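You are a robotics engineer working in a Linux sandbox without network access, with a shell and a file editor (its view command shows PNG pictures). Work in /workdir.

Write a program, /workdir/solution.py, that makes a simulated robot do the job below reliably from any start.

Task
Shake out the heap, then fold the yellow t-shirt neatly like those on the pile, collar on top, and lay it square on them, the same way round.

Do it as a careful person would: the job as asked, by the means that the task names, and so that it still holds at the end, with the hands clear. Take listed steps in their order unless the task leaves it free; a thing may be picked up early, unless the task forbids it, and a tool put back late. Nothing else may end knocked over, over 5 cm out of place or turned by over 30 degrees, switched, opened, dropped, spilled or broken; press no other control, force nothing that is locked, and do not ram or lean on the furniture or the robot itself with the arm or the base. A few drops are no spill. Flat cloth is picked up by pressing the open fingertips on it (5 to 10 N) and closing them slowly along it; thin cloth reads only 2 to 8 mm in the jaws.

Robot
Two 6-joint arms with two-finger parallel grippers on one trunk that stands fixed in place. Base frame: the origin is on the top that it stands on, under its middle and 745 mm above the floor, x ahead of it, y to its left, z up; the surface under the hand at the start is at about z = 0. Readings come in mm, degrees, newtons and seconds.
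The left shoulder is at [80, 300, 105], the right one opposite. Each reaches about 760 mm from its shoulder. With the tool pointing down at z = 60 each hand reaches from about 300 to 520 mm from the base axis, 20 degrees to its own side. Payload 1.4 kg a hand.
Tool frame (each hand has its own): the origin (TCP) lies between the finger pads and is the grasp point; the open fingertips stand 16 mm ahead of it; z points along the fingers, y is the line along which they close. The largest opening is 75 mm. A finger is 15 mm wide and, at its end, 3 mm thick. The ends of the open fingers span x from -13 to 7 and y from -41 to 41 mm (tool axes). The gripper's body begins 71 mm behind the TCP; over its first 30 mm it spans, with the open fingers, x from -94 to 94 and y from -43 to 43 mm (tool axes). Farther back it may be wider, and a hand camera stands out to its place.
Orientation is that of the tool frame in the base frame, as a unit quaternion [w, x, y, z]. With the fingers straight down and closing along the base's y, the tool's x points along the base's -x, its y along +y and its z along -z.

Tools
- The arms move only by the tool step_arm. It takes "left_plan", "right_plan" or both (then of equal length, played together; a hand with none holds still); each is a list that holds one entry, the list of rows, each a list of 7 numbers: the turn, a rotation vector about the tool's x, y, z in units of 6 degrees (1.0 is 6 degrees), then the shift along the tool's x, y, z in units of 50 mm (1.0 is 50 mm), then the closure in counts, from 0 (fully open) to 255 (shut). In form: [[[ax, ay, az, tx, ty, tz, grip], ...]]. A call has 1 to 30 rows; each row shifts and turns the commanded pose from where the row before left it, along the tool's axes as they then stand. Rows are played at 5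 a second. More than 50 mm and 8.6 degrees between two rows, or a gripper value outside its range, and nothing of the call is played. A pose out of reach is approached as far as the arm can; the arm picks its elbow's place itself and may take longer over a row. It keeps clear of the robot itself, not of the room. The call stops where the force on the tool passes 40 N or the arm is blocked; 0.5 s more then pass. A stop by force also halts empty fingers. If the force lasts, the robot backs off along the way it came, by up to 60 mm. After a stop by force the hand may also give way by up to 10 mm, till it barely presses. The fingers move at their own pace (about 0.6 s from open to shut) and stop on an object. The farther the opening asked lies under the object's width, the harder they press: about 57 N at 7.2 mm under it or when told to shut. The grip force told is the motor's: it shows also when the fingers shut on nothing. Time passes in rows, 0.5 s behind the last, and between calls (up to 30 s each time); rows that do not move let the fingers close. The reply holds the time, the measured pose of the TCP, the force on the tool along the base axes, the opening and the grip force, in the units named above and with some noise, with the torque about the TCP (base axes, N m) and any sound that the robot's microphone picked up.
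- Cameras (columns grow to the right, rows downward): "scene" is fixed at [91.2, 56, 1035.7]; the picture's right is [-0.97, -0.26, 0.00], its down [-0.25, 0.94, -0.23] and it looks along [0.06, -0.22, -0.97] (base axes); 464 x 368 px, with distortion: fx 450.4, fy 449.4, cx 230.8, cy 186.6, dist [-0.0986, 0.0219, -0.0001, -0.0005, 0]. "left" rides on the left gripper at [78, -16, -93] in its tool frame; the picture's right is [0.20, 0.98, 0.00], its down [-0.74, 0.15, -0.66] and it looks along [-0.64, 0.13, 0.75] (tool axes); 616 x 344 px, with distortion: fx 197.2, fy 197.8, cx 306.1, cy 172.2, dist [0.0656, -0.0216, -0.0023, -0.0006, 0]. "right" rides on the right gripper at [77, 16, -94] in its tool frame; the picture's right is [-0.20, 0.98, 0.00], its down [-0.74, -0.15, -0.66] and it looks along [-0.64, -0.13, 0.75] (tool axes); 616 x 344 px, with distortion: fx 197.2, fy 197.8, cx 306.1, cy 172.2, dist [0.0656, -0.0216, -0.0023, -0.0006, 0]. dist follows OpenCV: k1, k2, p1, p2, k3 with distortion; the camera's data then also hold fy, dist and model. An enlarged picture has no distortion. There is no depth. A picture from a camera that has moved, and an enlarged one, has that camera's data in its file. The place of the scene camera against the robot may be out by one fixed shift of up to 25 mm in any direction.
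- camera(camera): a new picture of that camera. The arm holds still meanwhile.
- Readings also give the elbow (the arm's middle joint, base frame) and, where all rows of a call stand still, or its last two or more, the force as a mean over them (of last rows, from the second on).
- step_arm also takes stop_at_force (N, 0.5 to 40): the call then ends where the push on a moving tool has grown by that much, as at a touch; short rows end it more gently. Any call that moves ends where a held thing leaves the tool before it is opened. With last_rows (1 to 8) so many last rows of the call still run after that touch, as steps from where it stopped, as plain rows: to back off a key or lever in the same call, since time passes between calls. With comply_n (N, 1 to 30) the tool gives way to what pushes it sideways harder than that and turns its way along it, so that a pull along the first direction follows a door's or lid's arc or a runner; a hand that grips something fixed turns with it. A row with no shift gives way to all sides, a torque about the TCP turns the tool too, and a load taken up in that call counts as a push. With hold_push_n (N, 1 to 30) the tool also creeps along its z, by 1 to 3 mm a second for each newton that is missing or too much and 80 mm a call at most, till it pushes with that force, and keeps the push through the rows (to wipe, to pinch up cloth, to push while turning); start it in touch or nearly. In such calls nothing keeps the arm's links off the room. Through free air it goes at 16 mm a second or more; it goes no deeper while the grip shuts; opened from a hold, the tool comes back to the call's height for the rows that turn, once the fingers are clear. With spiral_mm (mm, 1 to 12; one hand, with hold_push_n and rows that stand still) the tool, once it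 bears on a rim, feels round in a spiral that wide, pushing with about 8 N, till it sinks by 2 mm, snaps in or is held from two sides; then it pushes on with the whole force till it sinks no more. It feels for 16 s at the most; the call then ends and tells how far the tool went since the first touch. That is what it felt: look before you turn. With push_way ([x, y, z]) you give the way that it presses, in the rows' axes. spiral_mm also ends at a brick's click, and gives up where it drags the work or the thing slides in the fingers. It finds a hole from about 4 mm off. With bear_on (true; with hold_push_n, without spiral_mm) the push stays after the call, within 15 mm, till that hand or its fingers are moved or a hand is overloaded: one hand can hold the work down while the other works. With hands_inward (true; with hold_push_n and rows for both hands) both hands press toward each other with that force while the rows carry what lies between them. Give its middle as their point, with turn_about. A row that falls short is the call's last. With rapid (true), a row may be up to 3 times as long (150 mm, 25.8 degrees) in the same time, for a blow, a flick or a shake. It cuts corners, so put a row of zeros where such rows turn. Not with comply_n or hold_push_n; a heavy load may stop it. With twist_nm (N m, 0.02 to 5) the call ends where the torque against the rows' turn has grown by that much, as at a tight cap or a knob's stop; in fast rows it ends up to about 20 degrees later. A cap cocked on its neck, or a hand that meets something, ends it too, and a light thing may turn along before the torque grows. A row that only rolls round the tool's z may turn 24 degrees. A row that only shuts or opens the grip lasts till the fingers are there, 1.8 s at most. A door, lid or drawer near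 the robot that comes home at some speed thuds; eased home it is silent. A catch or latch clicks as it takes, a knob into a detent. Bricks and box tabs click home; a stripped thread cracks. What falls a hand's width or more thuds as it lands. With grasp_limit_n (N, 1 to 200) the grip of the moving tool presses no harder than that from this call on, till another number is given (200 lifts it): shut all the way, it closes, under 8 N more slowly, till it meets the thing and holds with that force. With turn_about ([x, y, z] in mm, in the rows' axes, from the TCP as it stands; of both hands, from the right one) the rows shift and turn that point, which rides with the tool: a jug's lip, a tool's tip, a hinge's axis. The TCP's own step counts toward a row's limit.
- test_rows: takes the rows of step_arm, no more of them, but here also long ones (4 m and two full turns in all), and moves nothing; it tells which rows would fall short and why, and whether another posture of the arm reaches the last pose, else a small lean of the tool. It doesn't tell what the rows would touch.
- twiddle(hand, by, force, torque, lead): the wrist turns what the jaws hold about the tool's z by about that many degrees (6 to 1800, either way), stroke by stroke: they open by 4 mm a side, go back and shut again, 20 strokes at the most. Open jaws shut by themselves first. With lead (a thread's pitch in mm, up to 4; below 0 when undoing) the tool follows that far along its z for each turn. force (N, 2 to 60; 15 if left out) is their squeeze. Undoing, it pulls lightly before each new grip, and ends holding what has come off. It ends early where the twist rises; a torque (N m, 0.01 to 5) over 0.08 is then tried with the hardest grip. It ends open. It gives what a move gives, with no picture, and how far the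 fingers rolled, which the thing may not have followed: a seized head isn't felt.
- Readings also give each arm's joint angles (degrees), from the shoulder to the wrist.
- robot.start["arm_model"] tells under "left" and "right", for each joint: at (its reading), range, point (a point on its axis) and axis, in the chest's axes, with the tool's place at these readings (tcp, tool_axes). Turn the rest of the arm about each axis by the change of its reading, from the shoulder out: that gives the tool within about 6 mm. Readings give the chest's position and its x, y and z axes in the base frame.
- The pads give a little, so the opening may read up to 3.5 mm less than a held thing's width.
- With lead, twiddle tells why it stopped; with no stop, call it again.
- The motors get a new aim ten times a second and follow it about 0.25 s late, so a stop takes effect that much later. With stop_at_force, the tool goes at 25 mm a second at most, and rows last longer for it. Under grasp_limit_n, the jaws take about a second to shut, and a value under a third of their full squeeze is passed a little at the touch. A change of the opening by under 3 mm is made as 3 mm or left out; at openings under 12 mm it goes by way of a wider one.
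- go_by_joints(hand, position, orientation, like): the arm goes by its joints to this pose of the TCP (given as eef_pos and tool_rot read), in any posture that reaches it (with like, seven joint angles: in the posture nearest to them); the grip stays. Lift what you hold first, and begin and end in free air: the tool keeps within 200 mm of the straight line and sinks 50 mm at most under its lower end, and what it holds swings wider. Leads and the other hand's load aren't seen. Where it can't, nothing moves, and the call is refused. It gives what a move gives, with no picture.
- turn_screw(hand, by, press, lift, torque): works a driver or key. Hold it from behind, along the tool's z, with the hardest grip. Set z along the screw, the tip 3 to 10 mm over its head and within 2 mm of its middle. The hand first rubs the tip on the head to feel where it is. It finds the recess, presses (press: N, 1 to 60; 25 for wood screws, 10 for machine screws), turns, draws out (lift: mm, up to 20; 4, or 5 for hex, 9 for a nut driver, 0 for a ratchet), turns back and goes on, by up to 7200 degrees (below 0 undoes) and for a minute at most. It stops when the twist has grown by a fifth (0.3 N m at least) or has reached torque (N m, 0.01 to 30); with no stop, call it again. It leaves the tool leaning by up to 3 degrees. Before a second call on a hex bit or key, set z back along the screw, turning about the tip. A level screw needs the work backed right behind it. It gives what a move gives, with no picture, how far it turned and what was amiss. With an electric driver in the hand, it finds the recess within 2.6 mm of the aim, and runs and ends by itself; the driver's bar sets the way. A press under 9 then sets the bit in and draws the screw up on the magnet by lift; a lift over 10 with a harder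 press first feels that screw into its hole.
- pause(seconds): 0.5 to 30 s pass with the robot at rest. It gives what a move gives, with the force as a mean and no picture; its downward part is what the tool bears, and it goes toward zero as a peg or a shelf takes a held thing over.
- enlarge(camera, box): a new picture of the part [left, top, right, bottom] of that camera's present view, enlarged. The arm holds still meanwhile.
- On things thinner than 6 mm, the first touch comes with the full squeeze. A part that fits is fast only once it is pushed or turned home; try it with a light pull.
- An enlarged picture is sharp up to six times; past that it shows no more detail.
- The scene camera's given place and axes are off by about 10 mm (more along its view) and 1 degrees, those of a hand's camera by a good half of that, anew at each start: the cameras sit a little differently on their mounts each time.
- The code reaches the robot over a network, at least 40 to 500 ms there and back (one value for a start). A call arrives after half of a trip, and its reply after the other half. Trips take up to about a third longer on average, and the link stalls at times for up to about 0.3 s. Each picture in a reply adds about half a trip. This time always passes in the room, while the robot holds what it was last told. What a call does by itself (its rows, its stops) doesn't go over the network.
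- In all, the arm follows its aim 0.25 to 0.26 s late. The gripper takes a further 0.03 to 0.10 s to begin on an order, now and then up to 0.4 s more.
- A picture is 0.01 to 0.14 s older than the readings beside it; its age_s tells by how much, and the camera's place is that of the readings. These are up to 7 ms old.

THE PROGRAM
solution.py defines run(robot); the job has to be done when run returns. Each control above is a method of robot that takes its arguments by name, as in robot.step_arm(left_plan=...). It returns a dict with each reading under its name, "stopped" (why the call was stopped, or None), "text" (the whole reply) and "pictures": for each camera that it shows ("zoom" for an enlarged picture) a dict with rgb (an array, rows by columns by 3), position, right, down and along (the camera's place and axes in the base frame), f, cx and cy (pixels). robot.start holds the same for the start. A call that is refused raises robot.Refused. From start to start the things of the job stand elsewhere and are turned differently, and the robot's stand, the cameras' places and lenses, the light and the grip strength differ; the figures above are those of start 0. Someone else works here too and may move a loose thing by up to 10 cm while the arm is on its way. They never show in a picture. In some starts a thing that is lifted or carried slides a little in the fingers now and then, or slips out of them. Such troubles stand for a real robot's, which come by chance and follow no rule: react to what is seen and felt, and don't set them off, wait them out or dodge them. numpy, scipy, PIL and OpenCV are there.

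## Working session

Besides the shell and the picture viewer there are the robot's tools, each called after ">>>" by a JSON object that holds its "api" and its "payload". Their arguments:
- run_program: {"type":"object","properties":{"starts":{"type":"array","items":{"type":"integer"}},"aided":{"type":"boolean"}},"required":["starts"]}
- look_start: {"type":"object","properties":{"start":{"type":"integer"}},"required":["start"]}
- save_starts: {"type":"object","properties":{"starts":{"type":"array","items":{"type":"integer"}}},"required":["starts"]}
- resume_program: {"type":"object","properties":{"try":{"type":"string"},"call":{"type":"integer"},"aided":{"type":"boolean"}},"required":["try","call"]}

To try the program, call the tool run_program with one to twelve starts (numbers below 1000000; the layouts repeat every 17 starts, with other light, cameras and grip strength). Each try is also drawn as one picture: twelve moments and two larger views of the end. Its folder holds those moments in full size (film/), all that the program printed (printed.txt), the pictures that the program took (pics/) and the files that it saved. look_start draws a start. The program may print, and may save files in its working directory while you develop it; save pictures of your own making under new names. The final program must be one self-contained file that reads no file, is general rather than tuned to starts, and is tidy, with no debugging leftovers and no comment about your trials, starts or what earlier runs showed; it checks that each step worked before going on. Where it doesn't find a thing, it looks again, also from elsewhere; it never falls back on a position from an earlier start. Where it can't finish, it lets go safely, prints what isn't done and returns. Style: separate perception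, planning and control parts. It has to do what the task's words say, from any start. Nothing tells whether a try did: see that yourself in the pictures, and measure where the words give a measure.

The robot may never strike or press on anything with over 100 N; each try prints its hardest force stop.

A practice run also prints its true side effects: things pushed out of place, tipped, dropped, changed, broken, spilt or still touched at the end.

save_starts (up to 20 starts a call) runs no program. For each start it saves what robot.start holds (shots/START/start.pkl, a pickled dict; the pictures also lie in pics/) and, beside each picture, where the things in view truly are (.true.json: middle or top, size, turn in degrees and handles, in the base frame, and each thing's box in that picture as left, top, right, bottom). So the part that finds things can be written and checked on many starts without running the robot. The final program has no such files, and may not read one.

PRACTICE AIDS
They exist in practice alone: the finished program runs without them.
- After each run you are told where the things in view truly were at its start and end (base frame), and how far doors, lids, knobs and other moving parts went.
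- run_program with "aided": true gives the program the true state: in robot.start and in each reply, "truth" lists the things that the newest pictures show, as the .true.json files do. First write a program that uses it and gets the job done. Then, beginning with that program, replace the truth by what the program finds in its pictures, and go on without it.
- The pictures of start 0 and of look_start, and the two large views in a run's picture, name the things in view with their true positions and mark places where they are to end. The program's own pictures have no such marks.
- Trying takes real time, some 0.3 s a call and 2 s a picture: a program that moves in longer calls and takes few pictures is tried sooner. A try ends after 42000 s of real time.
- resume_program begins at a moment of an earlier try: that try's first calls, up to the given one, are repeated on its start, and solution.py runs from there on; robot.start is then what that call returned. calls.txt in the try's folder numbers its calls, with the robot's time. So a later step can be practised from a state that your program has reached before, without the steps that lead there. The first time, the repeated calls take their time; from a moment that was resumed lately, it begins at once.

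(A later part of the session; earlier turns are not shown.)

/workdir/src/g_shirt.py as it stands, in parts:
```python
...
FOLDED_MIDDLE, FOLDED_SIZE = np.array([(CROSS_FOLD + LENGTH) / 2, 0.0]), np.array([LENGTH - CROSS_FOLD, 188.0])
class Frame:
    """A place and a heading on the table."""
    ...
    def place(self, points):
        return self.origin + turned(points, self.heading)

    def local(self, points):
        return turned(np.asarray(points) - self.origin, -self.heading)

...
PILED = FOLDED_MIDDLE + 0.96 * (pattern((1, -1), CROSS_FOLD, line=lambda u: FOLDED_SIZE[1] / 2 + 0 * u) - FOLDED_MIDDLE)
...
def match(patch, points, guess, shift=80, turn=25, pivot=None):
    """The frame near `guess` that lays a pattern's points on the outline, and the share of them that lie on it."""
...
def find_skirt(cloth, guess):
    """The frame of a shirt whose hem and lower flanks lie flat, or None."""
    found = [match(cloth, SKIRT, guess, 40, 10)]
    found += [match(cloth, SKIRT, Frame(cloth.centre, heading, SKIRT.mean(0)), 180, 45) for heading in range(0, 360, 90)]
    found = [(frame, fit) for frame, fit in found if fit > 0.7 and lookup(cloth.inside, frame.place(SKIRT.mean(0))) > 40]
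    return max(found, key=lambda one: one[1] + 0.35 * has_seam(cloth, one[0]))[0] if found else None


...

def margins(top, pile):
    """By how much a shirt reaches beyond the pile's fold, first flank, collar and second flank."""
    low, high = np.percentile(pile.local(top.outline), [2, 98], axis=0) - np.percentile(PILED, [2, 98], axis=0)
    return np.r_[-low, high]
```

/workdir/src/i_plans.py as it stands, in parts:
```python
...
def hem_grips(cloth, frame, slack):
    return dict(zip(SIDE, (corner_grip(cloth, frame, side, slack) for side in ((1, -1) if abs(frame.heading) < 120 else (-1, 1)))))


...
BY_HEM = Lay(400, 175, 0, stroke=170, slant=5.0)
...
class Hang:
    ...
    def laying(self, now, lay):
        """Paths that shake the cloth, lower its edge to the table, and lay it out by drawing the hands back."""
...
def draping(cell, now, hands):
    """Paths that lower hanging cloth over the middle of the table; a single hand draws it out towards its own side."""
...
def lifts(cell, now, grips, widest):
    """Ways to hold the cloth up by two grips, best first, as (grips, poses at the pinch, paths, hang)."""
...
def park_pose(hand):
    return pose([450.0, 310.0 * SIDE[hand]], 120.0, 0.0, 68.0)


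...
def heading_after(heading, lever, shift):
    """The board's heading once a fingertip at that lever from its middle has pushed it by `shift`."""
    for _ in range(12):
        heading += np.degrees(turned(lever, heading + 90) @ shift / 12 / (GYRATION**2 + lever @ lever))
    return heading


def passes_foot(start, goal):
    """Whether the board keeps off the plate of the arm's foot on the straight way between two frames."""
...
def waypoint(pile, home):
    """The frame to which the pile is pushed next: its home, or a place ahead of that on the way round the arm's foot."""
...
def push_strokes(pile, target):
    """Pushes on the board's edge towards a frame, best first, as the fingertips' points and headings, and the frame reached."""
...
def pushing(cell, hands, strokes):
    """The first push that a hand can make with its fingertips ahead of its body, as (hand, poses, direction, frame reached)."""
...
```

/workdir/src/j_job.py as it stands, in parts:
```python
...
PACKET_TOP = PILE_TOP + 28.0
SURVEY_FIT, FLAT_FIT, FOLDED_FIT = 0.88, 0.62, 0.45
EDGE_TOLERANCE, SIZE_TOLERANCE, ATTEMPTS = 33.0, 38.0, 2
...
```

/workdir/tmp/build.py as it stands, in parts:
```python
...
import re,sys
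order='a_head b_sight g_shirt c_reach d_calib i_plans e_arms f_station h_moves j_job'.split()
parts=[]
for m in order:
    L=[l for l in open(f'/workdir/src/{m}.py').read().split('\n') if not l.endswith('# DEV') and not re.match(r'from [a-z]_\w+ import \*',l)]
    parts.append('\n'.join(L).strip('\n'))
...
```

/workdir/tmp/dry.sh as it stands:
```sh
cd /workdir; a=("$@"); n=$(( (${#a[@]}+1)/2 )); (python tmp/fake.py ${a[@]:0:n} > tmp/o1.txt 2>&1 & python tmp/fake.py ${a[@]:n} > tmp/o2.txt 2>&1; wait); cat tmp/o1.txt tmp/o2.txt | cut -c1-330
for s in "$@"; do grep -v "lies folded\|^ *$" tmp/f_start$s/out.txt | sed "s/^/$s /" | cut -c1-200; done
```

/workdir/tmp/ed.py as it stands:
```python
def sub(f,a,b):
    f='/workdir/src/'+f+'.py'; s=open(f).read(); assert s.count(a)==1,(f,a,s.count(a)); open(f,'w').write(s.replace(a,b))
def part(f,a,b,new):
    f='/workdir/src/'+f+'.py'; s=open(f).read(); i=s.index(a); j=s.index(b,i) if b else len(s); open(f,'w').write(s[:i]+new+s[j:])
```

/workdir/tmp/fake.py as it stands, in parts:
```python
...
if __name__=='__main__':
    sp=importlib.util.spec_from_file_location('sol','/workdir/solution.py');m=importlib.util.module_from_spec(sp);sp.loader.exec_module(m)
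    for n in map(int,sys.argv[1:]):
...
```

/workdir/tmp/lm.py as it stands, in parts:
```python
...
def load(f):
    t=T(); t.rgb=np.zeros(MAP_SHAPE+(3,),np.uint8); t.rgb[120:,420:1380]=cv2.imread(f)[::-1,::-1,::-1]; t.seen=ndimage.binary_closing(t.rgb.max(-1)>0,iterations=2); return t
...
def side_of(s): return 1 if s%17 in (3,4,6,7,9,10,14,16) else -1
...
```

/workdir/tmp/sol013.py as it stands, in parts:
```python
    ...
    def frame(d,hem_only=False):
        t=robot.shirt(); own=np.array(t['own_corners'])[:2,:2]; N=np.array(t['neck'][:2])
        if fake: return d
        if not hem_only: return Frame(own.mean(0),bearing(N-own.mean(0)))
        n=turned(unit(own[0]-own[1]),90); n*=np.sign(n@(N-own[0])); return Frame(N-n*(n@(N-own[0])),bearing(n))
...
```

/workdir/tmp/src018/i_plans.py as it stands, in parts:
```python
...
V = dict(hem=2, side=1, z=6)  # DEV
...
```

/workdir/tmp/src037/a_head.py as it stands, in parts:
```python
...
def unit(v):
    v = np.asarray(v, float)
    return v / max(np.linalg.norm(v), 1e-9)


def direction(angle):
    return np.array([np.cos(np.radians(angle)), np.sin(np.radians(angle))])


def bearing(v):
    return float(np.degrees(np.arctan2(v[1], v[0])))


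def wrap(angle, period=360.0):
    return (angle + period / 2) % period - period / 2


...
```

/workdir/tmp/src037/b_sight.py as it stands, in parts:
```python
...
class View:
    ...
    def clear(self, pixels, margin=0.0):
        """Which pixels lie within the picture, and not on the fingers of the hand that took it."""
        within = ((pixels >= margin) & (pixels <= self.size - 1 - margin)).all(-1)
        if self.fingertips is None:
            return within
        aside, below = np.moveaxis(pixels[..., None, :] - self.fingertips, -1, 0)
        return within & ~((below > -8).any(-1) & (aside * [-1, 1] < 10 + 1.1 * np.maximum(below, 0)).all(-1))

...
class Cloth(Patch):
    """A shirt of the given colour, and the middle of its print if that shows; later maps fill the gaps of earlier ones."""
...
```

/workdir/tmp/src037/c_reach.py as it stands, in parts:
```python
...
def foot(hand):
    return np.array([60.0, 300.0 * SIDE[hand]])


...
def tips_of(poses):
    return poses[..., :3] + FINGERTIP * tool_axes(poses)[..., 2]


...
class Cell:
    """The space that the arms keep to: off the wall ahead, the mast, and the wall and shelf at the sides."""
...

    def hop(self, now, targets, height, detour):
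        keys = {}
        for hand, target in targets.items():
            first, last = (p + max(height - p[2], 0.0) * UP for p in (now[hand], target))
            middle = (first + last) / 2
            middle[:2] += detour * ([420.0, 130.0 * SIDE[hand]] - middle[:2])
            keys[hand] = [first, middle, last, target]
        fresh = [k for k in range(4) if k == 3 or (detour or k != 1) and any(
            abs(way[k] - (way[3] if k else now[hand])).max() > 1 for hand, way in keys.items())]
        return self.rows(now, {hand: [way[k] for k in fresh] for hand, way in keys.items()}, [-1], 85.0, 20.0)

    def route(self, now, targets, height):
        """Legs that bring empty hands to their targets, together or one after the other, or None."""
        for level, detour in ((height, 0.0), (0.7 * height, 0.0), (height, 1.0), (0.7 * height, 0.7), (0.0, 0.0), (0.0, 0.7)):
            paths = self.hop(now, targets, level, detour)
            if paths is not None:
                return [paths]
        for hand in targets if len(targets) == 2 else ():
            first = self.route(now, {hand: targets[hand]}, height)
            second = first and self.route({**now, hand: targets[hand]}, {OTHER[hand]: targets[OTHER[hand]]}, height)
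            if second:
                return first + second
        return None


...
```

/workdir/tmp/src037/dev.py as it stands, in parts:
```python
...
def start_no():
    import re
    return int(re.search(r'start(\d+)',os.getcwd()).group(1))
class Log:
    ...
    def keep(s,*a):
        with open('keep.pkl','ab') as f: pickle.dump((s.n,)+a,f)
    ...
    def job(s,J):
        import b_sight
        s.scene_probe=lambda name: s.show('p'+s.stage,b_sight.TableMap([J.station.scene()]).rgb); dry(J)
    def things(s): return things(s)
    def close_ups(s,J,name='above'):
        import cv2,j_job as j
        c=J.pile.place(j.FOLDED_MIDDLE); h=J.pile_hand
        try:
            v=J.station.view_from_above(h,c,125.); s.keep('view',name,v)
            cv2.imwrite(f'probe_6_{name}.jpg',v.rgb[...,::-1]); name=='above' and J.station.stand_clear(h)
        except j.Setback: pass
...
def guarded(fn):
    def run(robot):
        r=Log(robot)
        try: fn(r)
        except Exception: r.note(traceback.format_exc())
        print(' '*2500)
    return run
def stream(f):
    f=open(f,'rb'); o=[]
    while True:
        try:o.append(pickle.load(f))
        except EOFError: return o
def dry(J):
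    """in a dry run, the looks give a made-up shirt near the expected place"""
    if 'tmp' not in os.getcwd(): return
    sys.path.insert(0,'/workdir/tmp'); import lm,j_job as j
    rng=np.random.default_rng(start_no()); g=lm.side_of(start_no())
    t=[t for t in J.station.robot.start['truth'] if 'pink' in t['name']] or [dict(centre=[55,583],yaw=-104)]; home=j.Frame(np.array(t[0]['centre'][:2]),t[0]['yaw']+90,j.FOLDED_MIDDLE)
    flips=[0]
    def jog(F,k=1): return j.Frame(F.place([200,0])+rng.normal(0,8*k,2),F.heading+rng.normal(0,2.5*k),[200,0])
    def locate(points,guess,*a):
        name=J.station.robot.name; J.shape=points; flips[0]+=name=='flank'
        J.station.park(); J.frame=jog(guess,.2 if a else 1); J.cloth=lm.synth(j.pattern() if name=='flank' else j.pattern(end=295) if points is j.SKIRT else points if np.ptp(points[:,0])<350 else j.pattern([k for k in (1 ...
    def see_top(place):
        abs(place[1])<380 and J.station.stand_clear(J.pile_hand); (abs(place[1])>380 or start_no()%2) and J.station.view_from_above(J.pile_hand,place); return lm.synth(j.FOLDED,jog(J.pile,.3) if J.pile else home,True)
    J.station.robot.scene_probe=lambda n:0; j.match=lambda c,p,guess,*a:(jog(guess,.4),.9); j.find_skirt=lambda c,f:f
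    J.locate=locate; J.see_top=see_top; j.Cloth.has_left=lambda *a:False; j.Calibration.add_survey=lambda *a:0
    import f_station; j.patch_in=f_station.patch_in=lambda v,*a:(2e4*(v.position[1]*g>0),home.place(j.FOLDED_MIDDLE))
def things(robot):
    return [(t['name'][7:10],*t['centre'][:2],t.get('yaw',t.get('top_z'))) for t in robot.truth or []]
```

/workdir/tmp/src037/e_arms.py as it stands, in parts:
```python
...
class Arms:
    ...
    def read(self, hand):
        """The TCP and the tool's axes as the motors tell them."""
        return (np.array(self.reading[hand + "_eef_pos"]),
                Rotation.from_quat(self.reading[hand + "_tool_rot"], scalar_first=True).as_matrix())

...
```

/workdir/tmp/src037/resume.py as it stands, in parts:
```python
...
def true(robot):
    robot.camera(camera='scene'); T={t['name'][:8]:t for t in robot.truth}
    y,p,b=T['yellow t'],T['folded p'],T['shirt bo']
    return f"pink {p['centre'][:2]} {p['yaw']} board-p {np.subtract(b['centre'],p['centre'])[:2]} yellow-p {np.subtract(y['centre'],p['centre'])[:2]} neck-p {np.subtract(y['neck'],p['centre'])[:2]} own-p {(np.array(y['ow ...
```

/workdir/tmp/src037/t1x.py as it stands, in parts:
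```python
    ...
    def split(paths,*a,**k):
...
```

View /workdir/tmp/a.png

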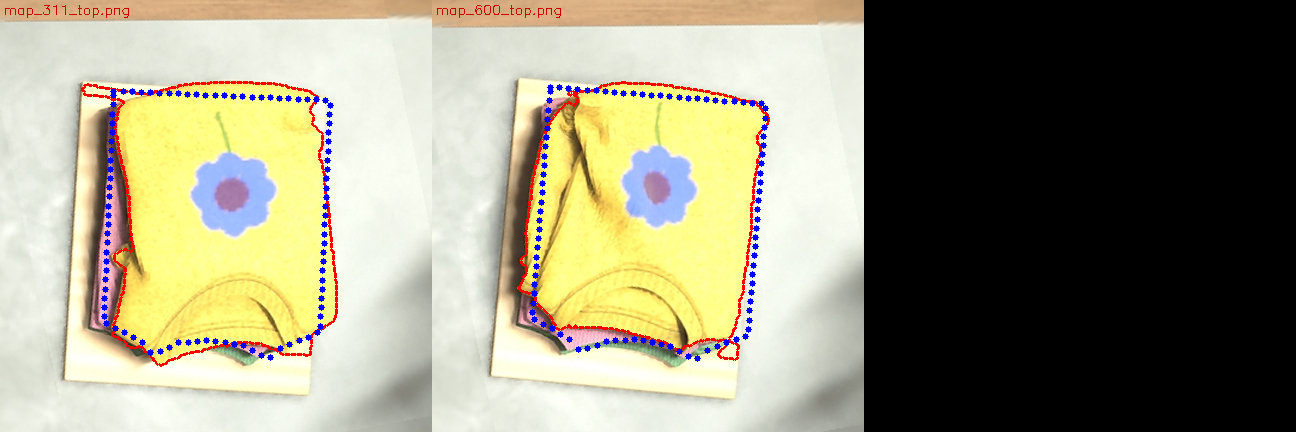

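```bash
cd /workdir/tmp; cat > e43.py <<'EOF'
from ed import *
sub('j_job','= 0.88, 0.62, 0.45','= 0.8, 0.62, 0.45')
part('g_shirt','def margins(','','''def margins(top, pile):
    """By how much a shirt reaches beyond the pile's fold, first flank, collar and second flank; slivers do not count."""
    core = pile.local(np.argwhere(top.inside >= min(10, top.inside.max())) + MAP_ORIGIN)
    low, high = np.percentile(core, [0.3, 99.7], axis=0) - FOLDED_MIDDLE
    return np.r_[-low, high] + 10 - np.tile(FOLDED_SIZE / 2, 2)
''')
sub('dev',"s.keep('view',name,v)","s.keep('view',name,vars(v))")
EOF
python e43.py
cat > devbuild.py <<'EOF'
# devbuild.py 'V-dict source' : self-contained dev solution.py
import re,sys
order='a_head b_sight g_shirt c_reach d_calib i_plans e_arms f_station h_moves j_job'.split()
s='\n\n\n'.join('\n'.join(l for l in open(f'/workdir/src/{m}.py').read().split('\n') if not re.match(r'from [a-z]_\w+ import \*',l)).strip('\n') for m in order)
s=s.replace('def run(robot):','def run_job(robot):')
d=open('/workdir/src/dev.py').read()
d=d[:d.index('def dry(J):')]+'def dry(J): pass\n'+d[d.index('def things(robot):'):]
d=d.replace('import b_sight\n','b_sight=ME\n').replace('import cv2,j_job as j\n','j=ME\n')
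s+="\n\nME=type('M',(),{'__getattr__':lambda s,n:globals()[n]})()\n"+d+"\ndef run(robot):\n    V.clear(); n=start_no(); V.update("+sys.argv[1]+")\n    guarded(run_job)(robot)\n"
compile(s,'solution','exec'); open('/workdir/solution.py','w').write(s); print(s.count('\n'),'lines')
EOF
cat > s2.py <<'EOF'
from lm import *
def frame_of(line,shape):
    a,b=shape-shape.mean(0),line-line.mean(0); ang=np.degrees(np.arctan2((a[:,0]*b[:,1]-a[:,1]*b[:,0]).sum(),(a*b).sum())); return Frame(line.mean(0),ang,shape.mean(0))
for run in ('029','037'):
  for d in sorted(glob.glob(f'/workdir/runs/{run}_start*')):
    s=int(d.split('start')[-1])
    for f,marks,lines,truth in stream(d+'/maps.pkl'):
        if f[8:-4]=='top':
            c=Cloth([load(d+'/'+f)]); m=margins(c,frame_of(lines[1],PILED)); print(run,s,'LR'[side_of(s)<0],m.round(),(m[:2]+m[2:]).round(),c.flower is not None)
EOF
python s2.py; python r3.py 2>&1 | grep -v "^ *[0-9]* \+\[" | head -20
```

```text
029 136 R [  9. -12.  -2.   1.] [  7. -11.] True
029 137 R [ 12.  -1. -13.  -4.] [-1. -4.] True
029 138 R [ 8. -4.  1. -4.] [ 9. -8.] True
029 139 L [ 2. 15. -6. 11.] [-3. 26.] True
029 140 L [-2. 30.  7. 12.] [ 5. 42.] False
029 141 R [ 6. -0. 23. -3.] [29. -3.] True
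029 143 L [2. 4. 6. 6.] [ 7. 10.] True
029 145 L [-0. 13. -8.  7.] [-9. 20.] True
029 146 L [ 1.  8. -1.  6.] [ 0. 14.] True
029 149 R [ 17. -11.  -5.  -2.] [ 12. -13.] True
029 150 L [ 0. 19.  5.  6.] [ 5. 24.] True
037 153 R [ 13.  -6. -27.   0.] [-14.  -5.] True
037 154 R [  6. -10.  -9.   1.] [-3. -9.] True
037 156 L [-6. 20. -3.  1.] [-9. 21.] True
037 156 L [  2.  14. -10. -20.] [-7. -6.] True
037 157 L [  0.  17. -10.  -3.] [-9. 14.] True
037 158 R [  7. -10.  -5.   7.] [ 2. -3.] True
037 158 R [  4.   6. -19.  -8.] [-15.  -2.] True
037 159 L [-1. -2. -8.  8.] [-9.  6.] True
037 160 L [-4.  9. -8. 15.] [-12.  24.] True
037 162 L [-10.  12.   1.  18.] [-9. 30.] True
037 165 R [ 1. 13. 11.  9.] [12. 22.] True
037 167 L [ 11.  18.  -8. -15.] [3. 3.] True
037 169 L [ -0.  39.  10. -10.] [ 9. 29.] True
(9, -27) {'left': array([465.2, 215.8]), 'right': array([487.1, -83.2])}
  left [(94, 27), (-86, 38)]
  right [(94, 18), (-86, 10)]
  pinches [40, 40, 40, 40]
  lifts 16
   ok
   ok
   ok
(54, -63) {'left': array([465.2, 215.8]), 'right': array([487.1, -83.2])}
  left [(94, 62), (-86, 93)]
  right [(94, 50), (-86, 18)]
  pinches [40, 40, 40, 40]
  lifts 16
   ok
   ok
   ok
strain 1.89 [ 0  4 17 23 31]
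strain 1.89 [ 0  4 12 26 34]
strain 1.89 [ 0  4 17 23 31]
strain 1.89 [ 0  4 12 26 34]
```

```bash
cd /workdir/tmp; cat > s3.py <<'EOF'
from lm import *
from i_plans import *
import re
now={h:park_pose(h) for h in SIDE}
for run,s in (('037',167),('037',169)):
    d=f'/workdir/runs/{run}_start{s}'; M=stream(d+'/maps.pkl'); m=[m for m in M if m[0][8:-4]=='cuff'][1]
    st=[k for k in stream(d+'/keep.pkl') if k[1]=='state'][0]
    C=Cell(); C.open_side=side_of(s); C.offsets=st[2]
    c=Cloth([load(d+'/'+m[0])]); F=find_skirt(c,Frame([480,45],180))
    t=time.time(); g,cl,p,h=next(lifts(C,now,hem_grips(c,F,(9,-27)),0)); print(s,h.top,h.span,time.time()-t)
    top={k:v[-1] for k,v in p.items()}
    L=h.laying(top,BY_HEM); print({k:tips_of(v[-1]) for k,v in L.items()},len(L['left']))
    for hands in (['left','right'],['left'],['right']):
        n=dict(now,**{k:top[k] for k in hands})
        try: D=draping(C,n,hands); print(hands,{k:tips_of(v[-1]) for k,v in D.items()})
        except NoWay as e: print(hands,e)
rng=np.random.default_rng(0)
for n in range(17):
    T=json.load(open(f'/workdir/shots/{n}/pics/000_scene.true.json'))['things']; t=[t for t in T if 'pink' in t['name']] or [dict(centre=[55,583],yaw=-104)]
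    home=Frame(np.array(t[0]['centre'][:2]),t[0]['yaw']+90,FOLDED_MIDDLE); C=Cell(); g=C.open_side=side_of(n); H=('left','right')[::g]; o=''
    for k in range(4):
        pile=Frame([390+25*g+rng.normal(0,15),g*265+rng.normal(0,20)],home.heading-np.clip(wrap(home.heading+4,180),-24,24)+rng.normal(0,5),FOLDED_MIDDLE)
        for i in range(9):
            off=np.linalg.norm(pile.place(FOLDED_MIDDLE)-home.place(FOLDED_MIDDLE))
            if off<22: break
            try: hand,p,w,e=pushing(C,H,push_strokes(pile,waypoint(pile,home)))
            except NoWay: o+='X'; break
            pile=Frame(e.place(FOLDED_MIDDLE)+rng.normal(0,12,2),e.heading+rng.normal(0,3),FOLDED_MIDDLE)
        o+=f'{i}:{off:.0f}/{wrap(pile.heading-home.heading):.0f}  '
    print(n,g,home.place(FOLDED_MIDDLE),round(home.heading),o,flush=True)
EOF
python s3.py
```

```text
167 (600.0, 428.0) 309.7960881073074 1.3171379566192627
{'left': array([161.5, 154.3,   4.5]), 'right': array([ 188.5, -146.2,    6.1])} 18
['left', 'right'] {'left': array([380. , 202.7,  60.7]), 'right': array([ 387.1, -104.4,   69.4])}
['left'] {'left': array([340. , 250. ,   6.3])}
['right'] {'right': array([ 344.4, -246.9,    9.9])}
169 (600.0, 428.0) 309.26618586134987 1.3352067470550537
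{'left': array([161.5, 154. ,   4.6]), 'right': array([ 188.5, -146. ,    6.1])} 18
['left', 'right'] {'left': array([380. , 202.2,  61.1]), 'right': array([ 387.1, -104.4,   69.4])}
['left'] {'left': array([340. , 250. ,   6.5])}
['right'] {'right': array([ 344.4, -246.9,    9.9])}
0 -1 [ 345. -627.] 195 2:19/-1  2:11/-1  3:12/1  2:8/3  
1 -1 [ 385. -597.] 199 2:17/6  2:16/1  2:7/-1  2:14/5  
2 -1 [ 316. -535.] 157 2:9/-3  2:19/-2  2:18/4  3:2/1  
3 1 [ 94. 536.] -2 4:17/-2  4:7/1  X4:338/-6  4:12/2  
4 1 [ 76. 579.] -2 X3:318/1  4:9/-2  4:7/1  X2:329/-2  
5 -1 [ 309. -489.] 179 3:14/-1  1:16/2  2:15/1  3:14/-1  
6 1 [183. 564.] 31 3:8/-1  3:10/-3  2:13/-0  X3:138/0  
7 1 [172. 663.] 21 3:14/0  3:18/2  3:18/0  3:18/-1  
8 -1 [ 380. -575.] 206 2:11/-2  2:19/-3  2:21/-0  2:11/-1  
9 1 [ 55. 583.] -14 4:17/3  3:15/-0  4:6/-1  4:7/-0  
10 1 [ 96. 604.] -2 4:19/3  X3:276/-1  5:9/10  4:10/-2  
11 -1 [ 346. -551.] 180 3:5/-4  2:17/1  2:14/-5  2:2/2  
12 -1 [ 333. -559.] 174 2:4/-6  2:6/4  2:15/3  2:5/0  
13 -1 [ 403. -598.] 150 3:14/-4  2:15/2  4:20/6  3:18/4  
14 1 [ 68. 576.] 0 X4:28/-4  X2:292/2  3:14/-4  6:7/1  
15 -1 [ 394. -455.] 195 X1:25/-8  3:6/-2  3:12/3  2:20/6  
16 1 [ 55. 583.] -14 5:11/-2  4:13/4  4:15/2  4:11/2  
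```

```bash
cd /workdir/tmp; cat > s4.py <<'EOF'
from lm import *
from i_plans import *
rng=np.random.default_rng(1); bad=0; N=0
for n in (3,4,6,7,9,10,14):
    T=json.load(open(f'/workdir/shots/{n}/pics/000_scene.true.json'))['things']; t=[t for t in T if 'pink' in t['name']] or [dict(centre=[55,583],yaw=-104)]
    home=Frame(np.array(t[0]['centre'][:2]),t[0]['yaw']+90,FOLDED_MIDDLE); C=Cell(); g=C.open_side=side_of(n); H=('left','right')[::g]
    for k in range(7):
        o=''
        pile=Frame([390+25*g+rng.normal(0,15),g*200+rng.normal(0,30)],home.heading-np.clip(wrap(home.heading+4,180),-24,24)+rng.normal(0,5),FOLDED_MIDDLE)
        for i in range(9):
            off=np.linalg.norm(pile.place(FOLDED_MIDDLE)-home.place(FOLDED_MIDDLE))
            if off<22: break
            W=waypoint(pile,home); o+=f' {pile.place(FOLDED_MIDDLE).round()}{pile.heading:.0f} w{W.place(FOLDED_MIDDLE).round()}'
            try: hand,p,w,e=pushing(C,H,push_strokes(pile,W))
            except NoWay: o+='X'; break
            o+=hand[0]
            pile=Frame(e.place(FOLDED_MIDDLE)+rng.normal([8,-4],11,2),e.heading+rng.normal(0,3),FOLDED_MIDDLE)
        N+=1
        if off>40: bad+=1; print(n,o,flush=True)
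print(bad,N)
EOF
python s4.py; grep -h "^# goal" ../runs/037_start1{56,57,59,60,62,67,69}/log.txt ../runs/029_start1{39,43,45,46,50}/log.txt
```

```text
3  [447. 167.]-6 w[244. 536.]l [431. 302.]0 w[244. 536.]l [369. 415.]-2 w[254. 536.]l [383. 514.]-4 w[ 94. 536.]X
3  [428. 190.]-11 w[244. 536.]l [404. 308.]0 w[244. 536.]l [355. 412.]-6 w[254. 536.]l [385. 527.]-4 w[ 94. 536.]X
4  [413. 220.]2 w[236. 579.]l [366. 326.]-7 w[226. 579.]l [349. 458.]-4 w[176. 579.]l [366. 561.]1 w[ 76. 579.]l [374. 580.]-4 w[ 76. 579.]l [386. 544.]-0 w[ 76. 579.]l [410. 558.]-9 w[ 76. 579.]l [420. 548.]-9 w[ 76. 579.]l [411. 530.]-9 w[ 76. 579.]X
4  [421. 208.]-10 w[226. 579.]l [402. 333.]-6 w[216. 579.]l [349. 470.]2 w[176. 579.]l [340. 583.]-8 w[ 76. 579.]l [342. 548.]-4 w[ 76. 579.]X
4  [397. 219.]3 w[236. 579.]l [357. 337.]-4 w[226. 579.]l [348. 471.]-6 w[166. 579.]l [357. 556.]-6 w[ 76. 579.]X
4  [443. 171.]-5 w[226. 579.]l [405. 305.]-3 w[226. 579.]l [347. 452.]-6 w[196. 579.]l [361. 557.]-3 w[ 76. 579.]X
6  [416. 191.]11 w[183. 564.]l [343. 310.]25 w[183. 564.]l [265. 419.]32 w[433. 564.]l [242. 436.]32 w[433. 564.]X
9  [433. 170.]-15 w[235. 583.]l [424. 303.]-15 w[205. 583.]l [446. 414.]-12 w[ 75. 583.]l [465. 507.]-14 w[ 55. 583.]l [466. 481.]-13 w[ 55. 583.]X
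9  [424. 209.]-6 w[235. 583.]l [397. 330.]-13 w[205. 583.]l [433. 441.]-15 w[ 55. 583.]l [470. 476.]-15 w[ 55. 583.]X
9  [429. 192.]-4 w[225. 583.]l [378. 316.]-14 w[235. 583.]l [360. 481.]-14 w[ 55. 583.]l [389. 523.]-14 w[ 55. 583.]l [410. 506.]-15 w[ 55. 583.]l [416. 484.]-15 w[ 55. 583.]X
9  [421. 277.]-4 w[215. 583.]l [375. 459.]-14 w[ 55. 583.]l [385. 485.]-13 w[ 55. 583.]l [409. 502.]-14 w[ 55. 583.]X
10  [409. 217.]-15 w[216. 604.]l [394. 355.]-7 w[196. 604.]l [439. 447.]-6 w[ 96. 604.]l [446. 576.]-5 w[ 96. 604.]X
10  [443. 236.]1 w[196. 604.]l [387. 376.]-5 w[176. 604.]l [412. 474.]1 w[ 96. 604.]l [423. 595.]-2 w[ 96. 604.]X
10  [442. 205.]-13 w[206. 604.]l [423. 373.]0 w[166. 604.]l [440. 486.]-8 w[ 96. 604.]l [438. 535.]-2 w[ 96. 604.]l [452. 593.]-3 w[ 96. 604.]X
14  [434. 211.]-12 w[228. 576.]l [401. 351.]5 w[218. 576.]l [340. 476.]6 w[188. 576.]l [336. 583.]-5 w[ 68. 576.]l [336. 575.]-6 w[ 68. 576.]l [342. 531.]-2 w[ 68. 576.]l [361. 558.]2 w[ 68. 576.]l [376. 589.]5 w[ 68. 576.]X
14  [427. 191.]-7 w[228. 576.]l [382. 330.]-1 w[228. 576.]l [362. 479.]-1 w[148. 576.]l [367. 588.]-6 w[ 68. 576.]l [366. 552.]-4 w[ 68. 576.]X
14  [408. 225.]-18 w[238. 576.]l [388. 361.]-2 w[218. 576.]l [354. 480.]1 w[178. 576.]l [351. 561.]-5 w[ 68. 576.]X
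17 49
# goal [414.9 129.1] -4.0
# goal [414.9 173.1] -4.0
# goal [414.9 137.1] -4.0
# goal [414.8 156.7] 7.987388999506834
# goal [415.  129.4] -1.89369493942678
# goal [414.9 131.1] -4.0
# goal [414.9 144.1] -4.0
# goal [414.9 161.1] -4.0
# goal [414.9 142.1] -4.0
# goal [415.  139.6] -2.419229628052733
# goal [414.9 133.1] -4.0
# goal [414.9 131.1] -4.0
# goal [414.9 147.1] -4.0
```

```bash
cd /workdir/tmp; cat > e44.py <<'EOF'
from ed import *
part('i_plans','def passes_foot(','def pushing(','''def passes_foot(start, goal):
    """Whether the board keeps off the plate of the arm's foot on the straight way between two frames."""
    first, last = start.place(FOLDED_MIDDLE), goal.place(FOLDED_MIDDLE)
    corners = [(96.0, y * np.sign(last[1])) for y in (200, 300, 400)]
    frames = [Frame(first + share * (last - first), start.heading + share * wrap(goal.heading - start.heading))
              for share in np.linspace(0, 0.9, 19)]
    room = [(abs(frame.local(corners)) - BOARD / 2).max(1).min() for frame in frames]
    return min(room) > min(22, room[0] - 2)


def waypoint(pile, home):
    """The frame to which the pile is pushed next: its home, or a place ahead of that on the way round the arm's foot.

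    On that way the board is turned so that the edge which is pushed faces where it goes.
    """
    here, there = pile.place(FOLDED_MIDDLE), home.place(FOLDED_MIDDLE)
    if abs(here[1]) > abs(there[1]) - 40 or passes_foot(pile, home):
        return home
    places = there + np.c_[30:260:10] * [1, 0]
    goals = [Frame(place, home.heading + np.clip(wrap(bearing(place - here) - 90 - home.heading, 180), -24, 24), FOLDED_MIDDLE)
             for place in places]
    return next((goal for goal in goals if passes_foot(pile, goal)), goals[-1])


def push_strokes(pile, target):
    """Pushes on the board's edge towards a frame, best first, as the fingertips' points and headings, and the frame reached."""
    way = pile.local(target.place(FOLDED_MIDDLE)) - FOLDED_MIDDLE
    nearest = 90 * round(bearing(way) / 90)
    for side, slant in itertools.product((nearest, nearest + 90 * np.sign(bearing(way) - nearest)), (25, 10)):
        inward, course = direction(side), direction(np.clip(bearing(way), side - slant, side + slant))
        length = way @ course / max(np.ceil(way @ course / PUSH_LENGTH), 1)
        if length < 15:
            continue
        middle, turn = pile.place(FOLDED_MIDDLE + length * course), np.clip(wrap(target.heading - pile.heading), -length / 9, length / 9)
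        goal, edge = Frame(middle, pile.heading + turn, FOLDED_MIDDLE), abs(BOARD @ direction(side + 90)) / 2 - 32
        contacts = FOLDED_MIDDLE - inward * BOARD / 2 + np.c_[-edge:edge:5] * direction(side + 90)
        ends = [heading_after(pile.heading, contact - FOLDED_MIDDLE, goal.place(contact) - pile.place(contact)) for contact in contacts]
        errors = abs(np.array(ends) - goal.heading)
        for k in np.argsort(errors)[:(errors < errors.min() + 14).sum():3]:
            end = Frame(middle, ends[k], FOLDED_MIDDLE)
            stroke = np.linspace(pile.place(contacts[k]), end.place(contacts[k] + PUSH_LAG * inward), 4)
            yield (np.vstack([pile.place(contacts[k] - STAND_OFF * inward), stroke]),
                   side + np.r_[pile.heading, np.linspace(pile.heading, end.heading, 4)], end)


''')
EOF
python e44.py; sed -i 's/g\*200+rng.normal(0,30)/g*150+rng.normal(0,20)/; s/if off>40: bad+=1; print(n,o,flush=True)/dh=wrap(pile.heading-home.heading); R.append((i,off,abs(dh)))\n        if off>40 or abs(dh)>22: bad+=1; print(n,o,round(dh),flush=True)/; s/bad=0; N=0/bad=0; N=0; R=[]/; s/^print(bad,N)/print(bad,N,np.mean(R,0),np.max(R,0))/' s4.py; time python s4.py
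```

```text
0 49 [ 4.4 13.7  6.2] [ 8.  21.4 21.2]
real	0m10.974s
user	0m11.070s
sys	0m0.069s
```

```bash
cd /workdir/tmp; sed -i 's/for n in (3,4,6,7,9,10,14):/for n in range(17):/; s/for k in range(7):/for k in range(16):/; s/g\*150+rng.normal(0,20)/(150 if g>0 else -255)+rng.normal(0,20)/; s/rng.normal(\[8,-4\],11,2),e.heading+rng.normal(0,3)/rng.normal([8,-4*g],13,2),e.heading+rng.normal(0,4.5)/' s4.py; time python s4.py
```

```text
1  [ 364. -237.]171 w[ 385. -597.]r [ 374. -409.]180 w[ 385. -597.]r [ 433. -602.]194 w[ 385. -597.]X -5
3  [410. 143.]-11 w[214. 536.]l [364. 272.]2 w[214. 536.]l [320. 408.]11 w[214. 536.]l [218. 547.]31 w[ 94. 536.]l 27
3  [406. 129.]-7 w[214. 536.]l [362. 259.]3 w[214. 536.]l [290. 407.]11 w[214. 536.]l [219. 504.]23 w[ 94. 536.]l [ 92. 477.]11 w[ 94. 536.]l [123. 533.]23 w[ 94. 536.]l [101. 502.]22 w[ 94. 536.]l [ 97. 513.]27 w[ 94. 536.]l 34
8  [ 362. -276.]188 w[ 380. -575.]r [ 404. -435.]208 w[ 380. -575.]r [ 428. -583.]207 w[ 380. -575.]X 1
11  [ 370. -277.]164 w[ 346. -551.]r [ 381. -404.]170 w[ 346. -551.]r [ 363. -535.]176 w[ 346. -551.]r [ 371. -572.]178 w[ 346. -551.]r [ 368. -531.]182 w[ 346. -551.]r [ 369. -544.]177 w[ 346. -551.]r [ 389. -559.]183 w[ 346. -551.]r [ 385. -534.]183 w[ 346. -551.]r [ 387. -540.]185 w[ 346. -551.]r 3
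14  [403. 153.]-3 w[198. 576.]l [360. 275.]11 w[188. 576.]l [304. 416.]23 w[188. 576.]l [249. 473.]19 w[198. 576.]l [211. 563.]33 w[ 68. 576.]l [ 61. 515.]16 w[ 68. 576.]l [ 47. 589.]21 w[ 68. 576.]l [ 79. 550.]21 w[ 68. 576.]l 23
14  [412. 103.]2 w[198. 576.]r [344. 254.]28 w[188. 576.]l [244. 410.]26 w[168. 576.]l [185. 580.]34 w[ 68. 576.]l 24
14  [413. 153.]-5 w[198. 576.]l [383. 281.]11 w[188. 576.]l [284. 434.]25 w[188. 576.]l [206. 573.]41 w[ 68. 576.]l [123. 499.]37 w[ 68. 576.]l 30
15  [ 390. -278.]171 w[ 394. -455.]r [ 434. -457.]190 w[ 394. -455.]r [ 442. -440.]193 w[ 394. -455.]r [ 448. -442.]188 w[ 394. -455.]r [ 437. -467.]195 w[ 394. -455.]r [ 413. -429.]193 w[ 394. -455.]r [ 410. -437.]194 w[ 394. -455.]r [ 452. -449.]200 w[ 394. -455.]r [ 444. -439.]189 w[ 394. -455.]r -5
15  [ 351. -238.]172 w[ 394. -455.]r [ 401. -351.]181 w[ 394. -455.]r [ 417. -443.]189 w[ 394. -455.]r [ 428. -456.]191 w[ 394. -455.]r [ 432. -427.]198 w[ 394. -455.]r [ 442. -451.]194 w[ 394. -455.]r [ 452. -436.]204 w[ 394. -455.]r [ 465. -383.]200 w[ 394. -455.]r [ 493. -442.]200 w[ 394. -455.]r 0
10 272 [ 3.6 14.8  5.5] [  8.  100.4  33.9]
real	2m2.173s
user	2m0.979s
sys	0m0.074s
```

```bash
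cd /workdir/tmp; cat > e45.py <<'EOF'
from ed import *
sub('i_plans','''    On that way the board is turned so that the edge which is pushed faces where it goes.''','''    On that way the board is turned so that the edge which is pushed faces where it goes. The aim is a little short of
    home, since the hands cannot push the board back from far ahead.''')
sub('i_plans','''        return home
    places''','''        return Frame(there - [8, 0], home.heading, FOLDED_MIDDLE)
    places''')
sub('i_plans','home.heading, 180), -24, 24), FOLDED_MIDDLE)','home.heading, 180), -17, 17), FOLDED_MIDDLE)')
sub('i_plans','        if length < 15:\n','        if unit(way) @ course < 0.65:\n')
EOF
python e45.py; time python s4.py; cd ..
```

```text
3  [406. 129.]-7 w[224. 536.]l [362. 258.]3 w[224. 536.]l [295. 406.]6 w[224. 536.]l [229. 504.]16 w[ 86. 536.]l [ 83. 496.]0 w[ 86. 536.]X 2
4  [432. 120.]-4 w[206. 579.]r [351. 268.]18 w[206. 579.]l [298. 436.]14 w[206. 579.]l [218. 576.]21 w[ 68. 579.]l [ 96. 570.]21 w[ 68. 579.]l 23
8  [ 384. -275.]184 w[ 372. -575.]r [ 380. -403.]213 w[ 372. -575.]r [ 414. -545.]203 w[ 372. -575.]X -3
14  [394. 135.]1 w[208. 576.]l [316. 278.]15 w[208. 576.]l [258. 424.]19 w[208. 576.]l [223. 538.]25 w[ 60. 576.]l [ 62. 548.]6 w[ 60. 576.]l 23
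16  [440. 127.]-9 w[225. 583.]l [435. 276.]2 w[215. 583.]l [374. 432.]4 w[195. 583.]l [333. 542.]-5 w[ 47. 583.]X 9
5 272 [ 3.4 14.6  4.1] [  8.  280.7  22.9]
real	1m28.521s
user	1m28.489s
sys	0m0.058s
```

```bash
cd /workdir; time bash tmp/dry.sh 0 1 2 3 4 5 6 7 8 9 10 11 12 13 14 15 16
```

```text
0 sim 301.6 cpu 19.6 []
1 sim 318.2 cpu 23.0 []
2 sim 289.4 cpu 18.0 []
3 sim 350.4 cpu 23.6 []
4 sim 349.2 cpu 28.5 []
5 sim 304.0 cpu 19.9 []
6 sim 342.8 cpu 21.0 []
7 sim 342.6 cpu 26.8 []
8 sim 301.6 cpu 17.2 []
9 sim 359.2 cpu 35.6 []
10 sim 358.8 cpu 28.4 []
11 sim 320.0 cpu 20.4 []
12 sim 309.6 cpu 21.3 []
13 sim 334.8 cpu 20.8 []
14 sim 385.6 cpu 29.1 []
15 sim 294.0 cpu 21.4 []
16 sim 348.2 cpu 33.6 []
9 Not done: no clear path for the left and right hand.
16 Not done: no clear path for the left and right hand.
real	3m31.291s
user	6m36.388s
sys	0m5.632s
```

```bash
cd /workdir; tail -22 tmp/f_start9/log.txt | cut -c1-220; echo; tail -22 tmp/f_start16/log.txt | cut -c1-220
```

```text
285 camera real=27 t=None camera=left TEXT  TRUE own=[[205, 72, 2], [202, -20, 2], [222, -56, 1], [245, 126, 1]] neck=[345, -20, 2] open=0.21 top=73.0
286 step_arm real=27 t=355.2 left_plan=3 | l [203.5, 526.4, 26.0] F=[0, 0, 0] gap=5 TEXT 
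287 step_arm real=27 t=356.8 left_plan=5 | l [203.4, 526.2, 126.1] F=[0, 0, 0] gap=5 TEXT 
288 go_by_joints real=27 t=356.8 hand=left position=[203.39437099411987, 526.2029354225699, 126.11625043381662] orientation=[-0.08924359690513958, -0.6074626305557158, 0.7721723700734168, 0.16362934878855068] like=[0.3, 
289 step_arm real=27 t=358.4 left_plan=5 rapid=True | l [-66.7, 572.1, 290.6] F=[0, 0, 0] gap=5 TEXT 
290 camera real=27 t=None camera=left TEXT  TRUE own=[[205, 72, 2], [202, -20, 2], [222, -56, 1], [245, 126, 1]] neck=[345, -20, 2] open=0.21 top=73.0
# back [ 44.1 582.6] -15 -> [ 44.3 578. ] -17 0.9 [('t-s', 258.0, 33.0, 73.0)]
291 step_arm real=27 t=359.2 left_plan=1 rapid=True | l [-61.9, 517.4, 350.1] F=[0, 0, 0] gap=5 TEXT 
292 camera real=27 t=None camera=left TEXT  TRUE own=[[205, 72, 2], [202, -20, 2], [222, -56, 1], [245, 126, 1]] neck=[345, -20, 2] open=0.21 top=73.0
# Traceback (most recent call last):
  File "/workdir/src/j_job.py", line 304, in run
    part()
    ~~~~^^
  File "/workdir/src/f_station.py", line 50, in withdraw
    self.travel({hand: park_pose(hand) + 100 * (side == self.cell.open_side) * UP for hand, side in SIDE.items()}, 170,
    ~~~~~~~~~~~^^^^^^^^^^^^^^^^^^^^^^^^^^^^^^^^^^^^^^^^^^^^^^^^^^^^^^^^^^^^^^^^^^^^^^^^^^^^^^^^^^^^^^^^^^^^^^^^^^^^^^^^
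                dict.fromkeys(SIDE, OPEN))
                ^^^^^^^^^^^^^^^^^^^^^^^^^^
  File "/workdir/src/f_station.py", line 32, in travel
    raise NoWay(f"no clear path for the {' and '.join(targets)} hand")
a_head.NoWay: no clear path for the left and right hand


272 camera real=26 t=None camera=left TEXT  TRUE own=[[277, 62, 2], [316, -21, 2], [350, -44, 1], [288, 128, 1]] neck=[443, 44, 2] open=0.2 top=73.0
273 step_arm real=26 t=344.2 left_plan=3 | l [217.7, 511.6, 29.3] F=[0, 0, 0] gap=5 TEXT 
274 step_arm real=26 t=345.8 left_plan=5 | l [217.6, 511.5, 129.3] F=[0, 0, 0] gap=5 TEXT 
275 go_by_joints real=26 t=345.8 hand=left position=[217.6237716457202, 511.5381678404947, 129.30481816236235] orientation=[-0.09774170400004094, -0.5730060457375719, 0.7914100328354935, 0.18915811051785] like=[0.2, 25.0
276 step_arm real=26 t=347.4 left_plan=5 rapid=True | l [-46.4, 579.8, 290.2] F=[0, 0, 0] gap=5 TEXT 
277 camera real=26 t=None camera=left TEXT  TRUE own=[[277, 62, 2], [316, -21, 2], [350, -44, 1], [288, 128, 1]] neck=[443, 44, 2] open=0.2 top=73.0
# back [ 42.9 581.9] -15 -> [ 49.3 577.3] -16 0.9 [('t-s', 342.0, 52.0, 73.0), ('gre', 159.0, 575.0, -98.0), ('oar', 154.0, 582.0, -97.0)]
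278 step_arm real=27 t=348.2 left_plan=1 rapid=True | l [-40.1, 527.2, 350.1] F=[0, 0, 0] gap=5 TEXT 
279 camera real=27 t=None camera=left TEXT  TRUE own=[[277, 62, 2], [316, -21, 2], [350, -44, 1], [288, 128, 1]] neck=[443, 44, 2] open=0.2 top=73.0
# Traceback (most recent call last):
  File "/workdir/src/j_job.py", line 304, in run
    part()
    ~~~~^^
  File "/workdir/src/f_station.py", line 50, in withdraw
    self.travel({hand: park_pose(hand) + 100 * (side == self.cell.open_side) * UP for hand, side in SIDE.items()}, 170,
    ~~~~~~~~~~~^^^^^^^^^^^^^^^^^^^^^^^^^^^^^^^^^^^^^^^^^^^^^^^^^^^^^^^^^^^^^^^^^^^^^^^^^^^^^^^^^^^^^^^^^^^^^^^^^^^^^^^^
                dict.fromkeys(SIDE, OPEN))
                ^^^^^^^^^^^^^^^^^^^^^^^^^^
  File "/workdir/src/f_station.py", line 32, in travel
    raise NoWay(f"no clear path for the {' and '.join(targets)} hand")
a_head.NoWay: no clear path for the left and right hand
```

```bash
cd /workdir/tmp; cat > e46.py <<'EOF'
from ed import *
sub('c_reach','''    def hop(self, now, targets, height, detour):
''','''    def hop(self, now, targets, height, detour):
        """Paths up, across and down; a detour bends them towards the table's middle, or if below 0 round the arm's foot."""
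''')
sub('c_reach','''            middle[:2] += detour * ([420.0, 130.0 * SIDE[hand]] - middle[:2])
''','''            via = [420.0, 130.0 * SIDE[hand]] if detour > 0 else foot(hand) + 330 * unit(middle[:2] - foot(hand))
            middle[:2] += abs(detour) * (via - middle[:2])
''')
sub('c_reach','''        for level, detour in ((height, 0.0), (0.7 * height, 0.0), (height, 1.0), (0.7 * height, 0.7), (0.0, 0.0), (0.0, 0.7)):
            paths = self.hop(now, targets, level, detour)''','''        for share, detour in ((1.0, 0.0), (0.7, 0.0), (1.0, 1.0), (0.7, 0.7), (1.0, -1.0), (0.0, 0.0), (0.0, 0.7)):
            paths = self.hop(now, targets, share * height, detour)''')
EOF
python e46.py; cd ..; bash tmp/dry.sh 9 16
```

```text
9 sim 361.8 cpu 29.4 []
16 sim 350.8 cpu 29.5 []
```

```bash
cd /workdir/tmp; cat r9.py; python q1.py 037 029/146,029/145,156,160,162,159 0.9
```

```text
from lm import *
from i_plans import *
import re
for run in sys.argv[1].split(','):
  for d in sorted(glob.glob(f'/workdir/runs/{run}_start*'),key=lambda r:(side_of(int(r.split('start')[-1])),int(r.split('start')[-1]))):
    s=int(d.split('start')[-1]); L=open(d+'/log.txt').read().split('\n'); F=P=None; last=None
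    for l in L:
        num=lambda l:(np.array(l[l.index('[')+1:l.index(']')].split(),float),float(l.split(']')[1].split()[0]))
        if l.startswith('# located half'): F=Frame(*num(l))
        if l.startswith('# pile ['): P=Frame(*num(l),FOLDED_MIDDLE)
        if l.startswith('# take'): last=l; pin=[]
        if l.startswith('# pinched'): pin.append(l.split()[2][0]+' lag '+l.split()[6]+' gap '+l.split()[8])
        if l.startswith('# margins'):
            A=[(h,np.array(a.split(','),float)) for h,a in re.findall(r"'(left|right)': array\(\[([^]]*)\]",last)]; c=dict(A[:2]); e=dict(A[2:]); o=''
            for h in sorted(c,key=lambda h:-F.local(c[h][:2])[1]):
                o+=' | %s v%4.0f skew %4.0f lean %s -> v%4.0f skew %4.0f lean %s'%(h[0],F.local(tips_of(c[h])[:2])[1],wrap(c[h][3]+90-F.heading,180),turned(c[h][4:],-F.heading).round(),-P.local(tips_of(e[h])[:2])[1],wrap(e[h][3]+90-P.heading,180),turned(e[h][4:],-P.heading-180).round())
            print(run,s,'LR'[side_of(s)<0],o,pin)
```

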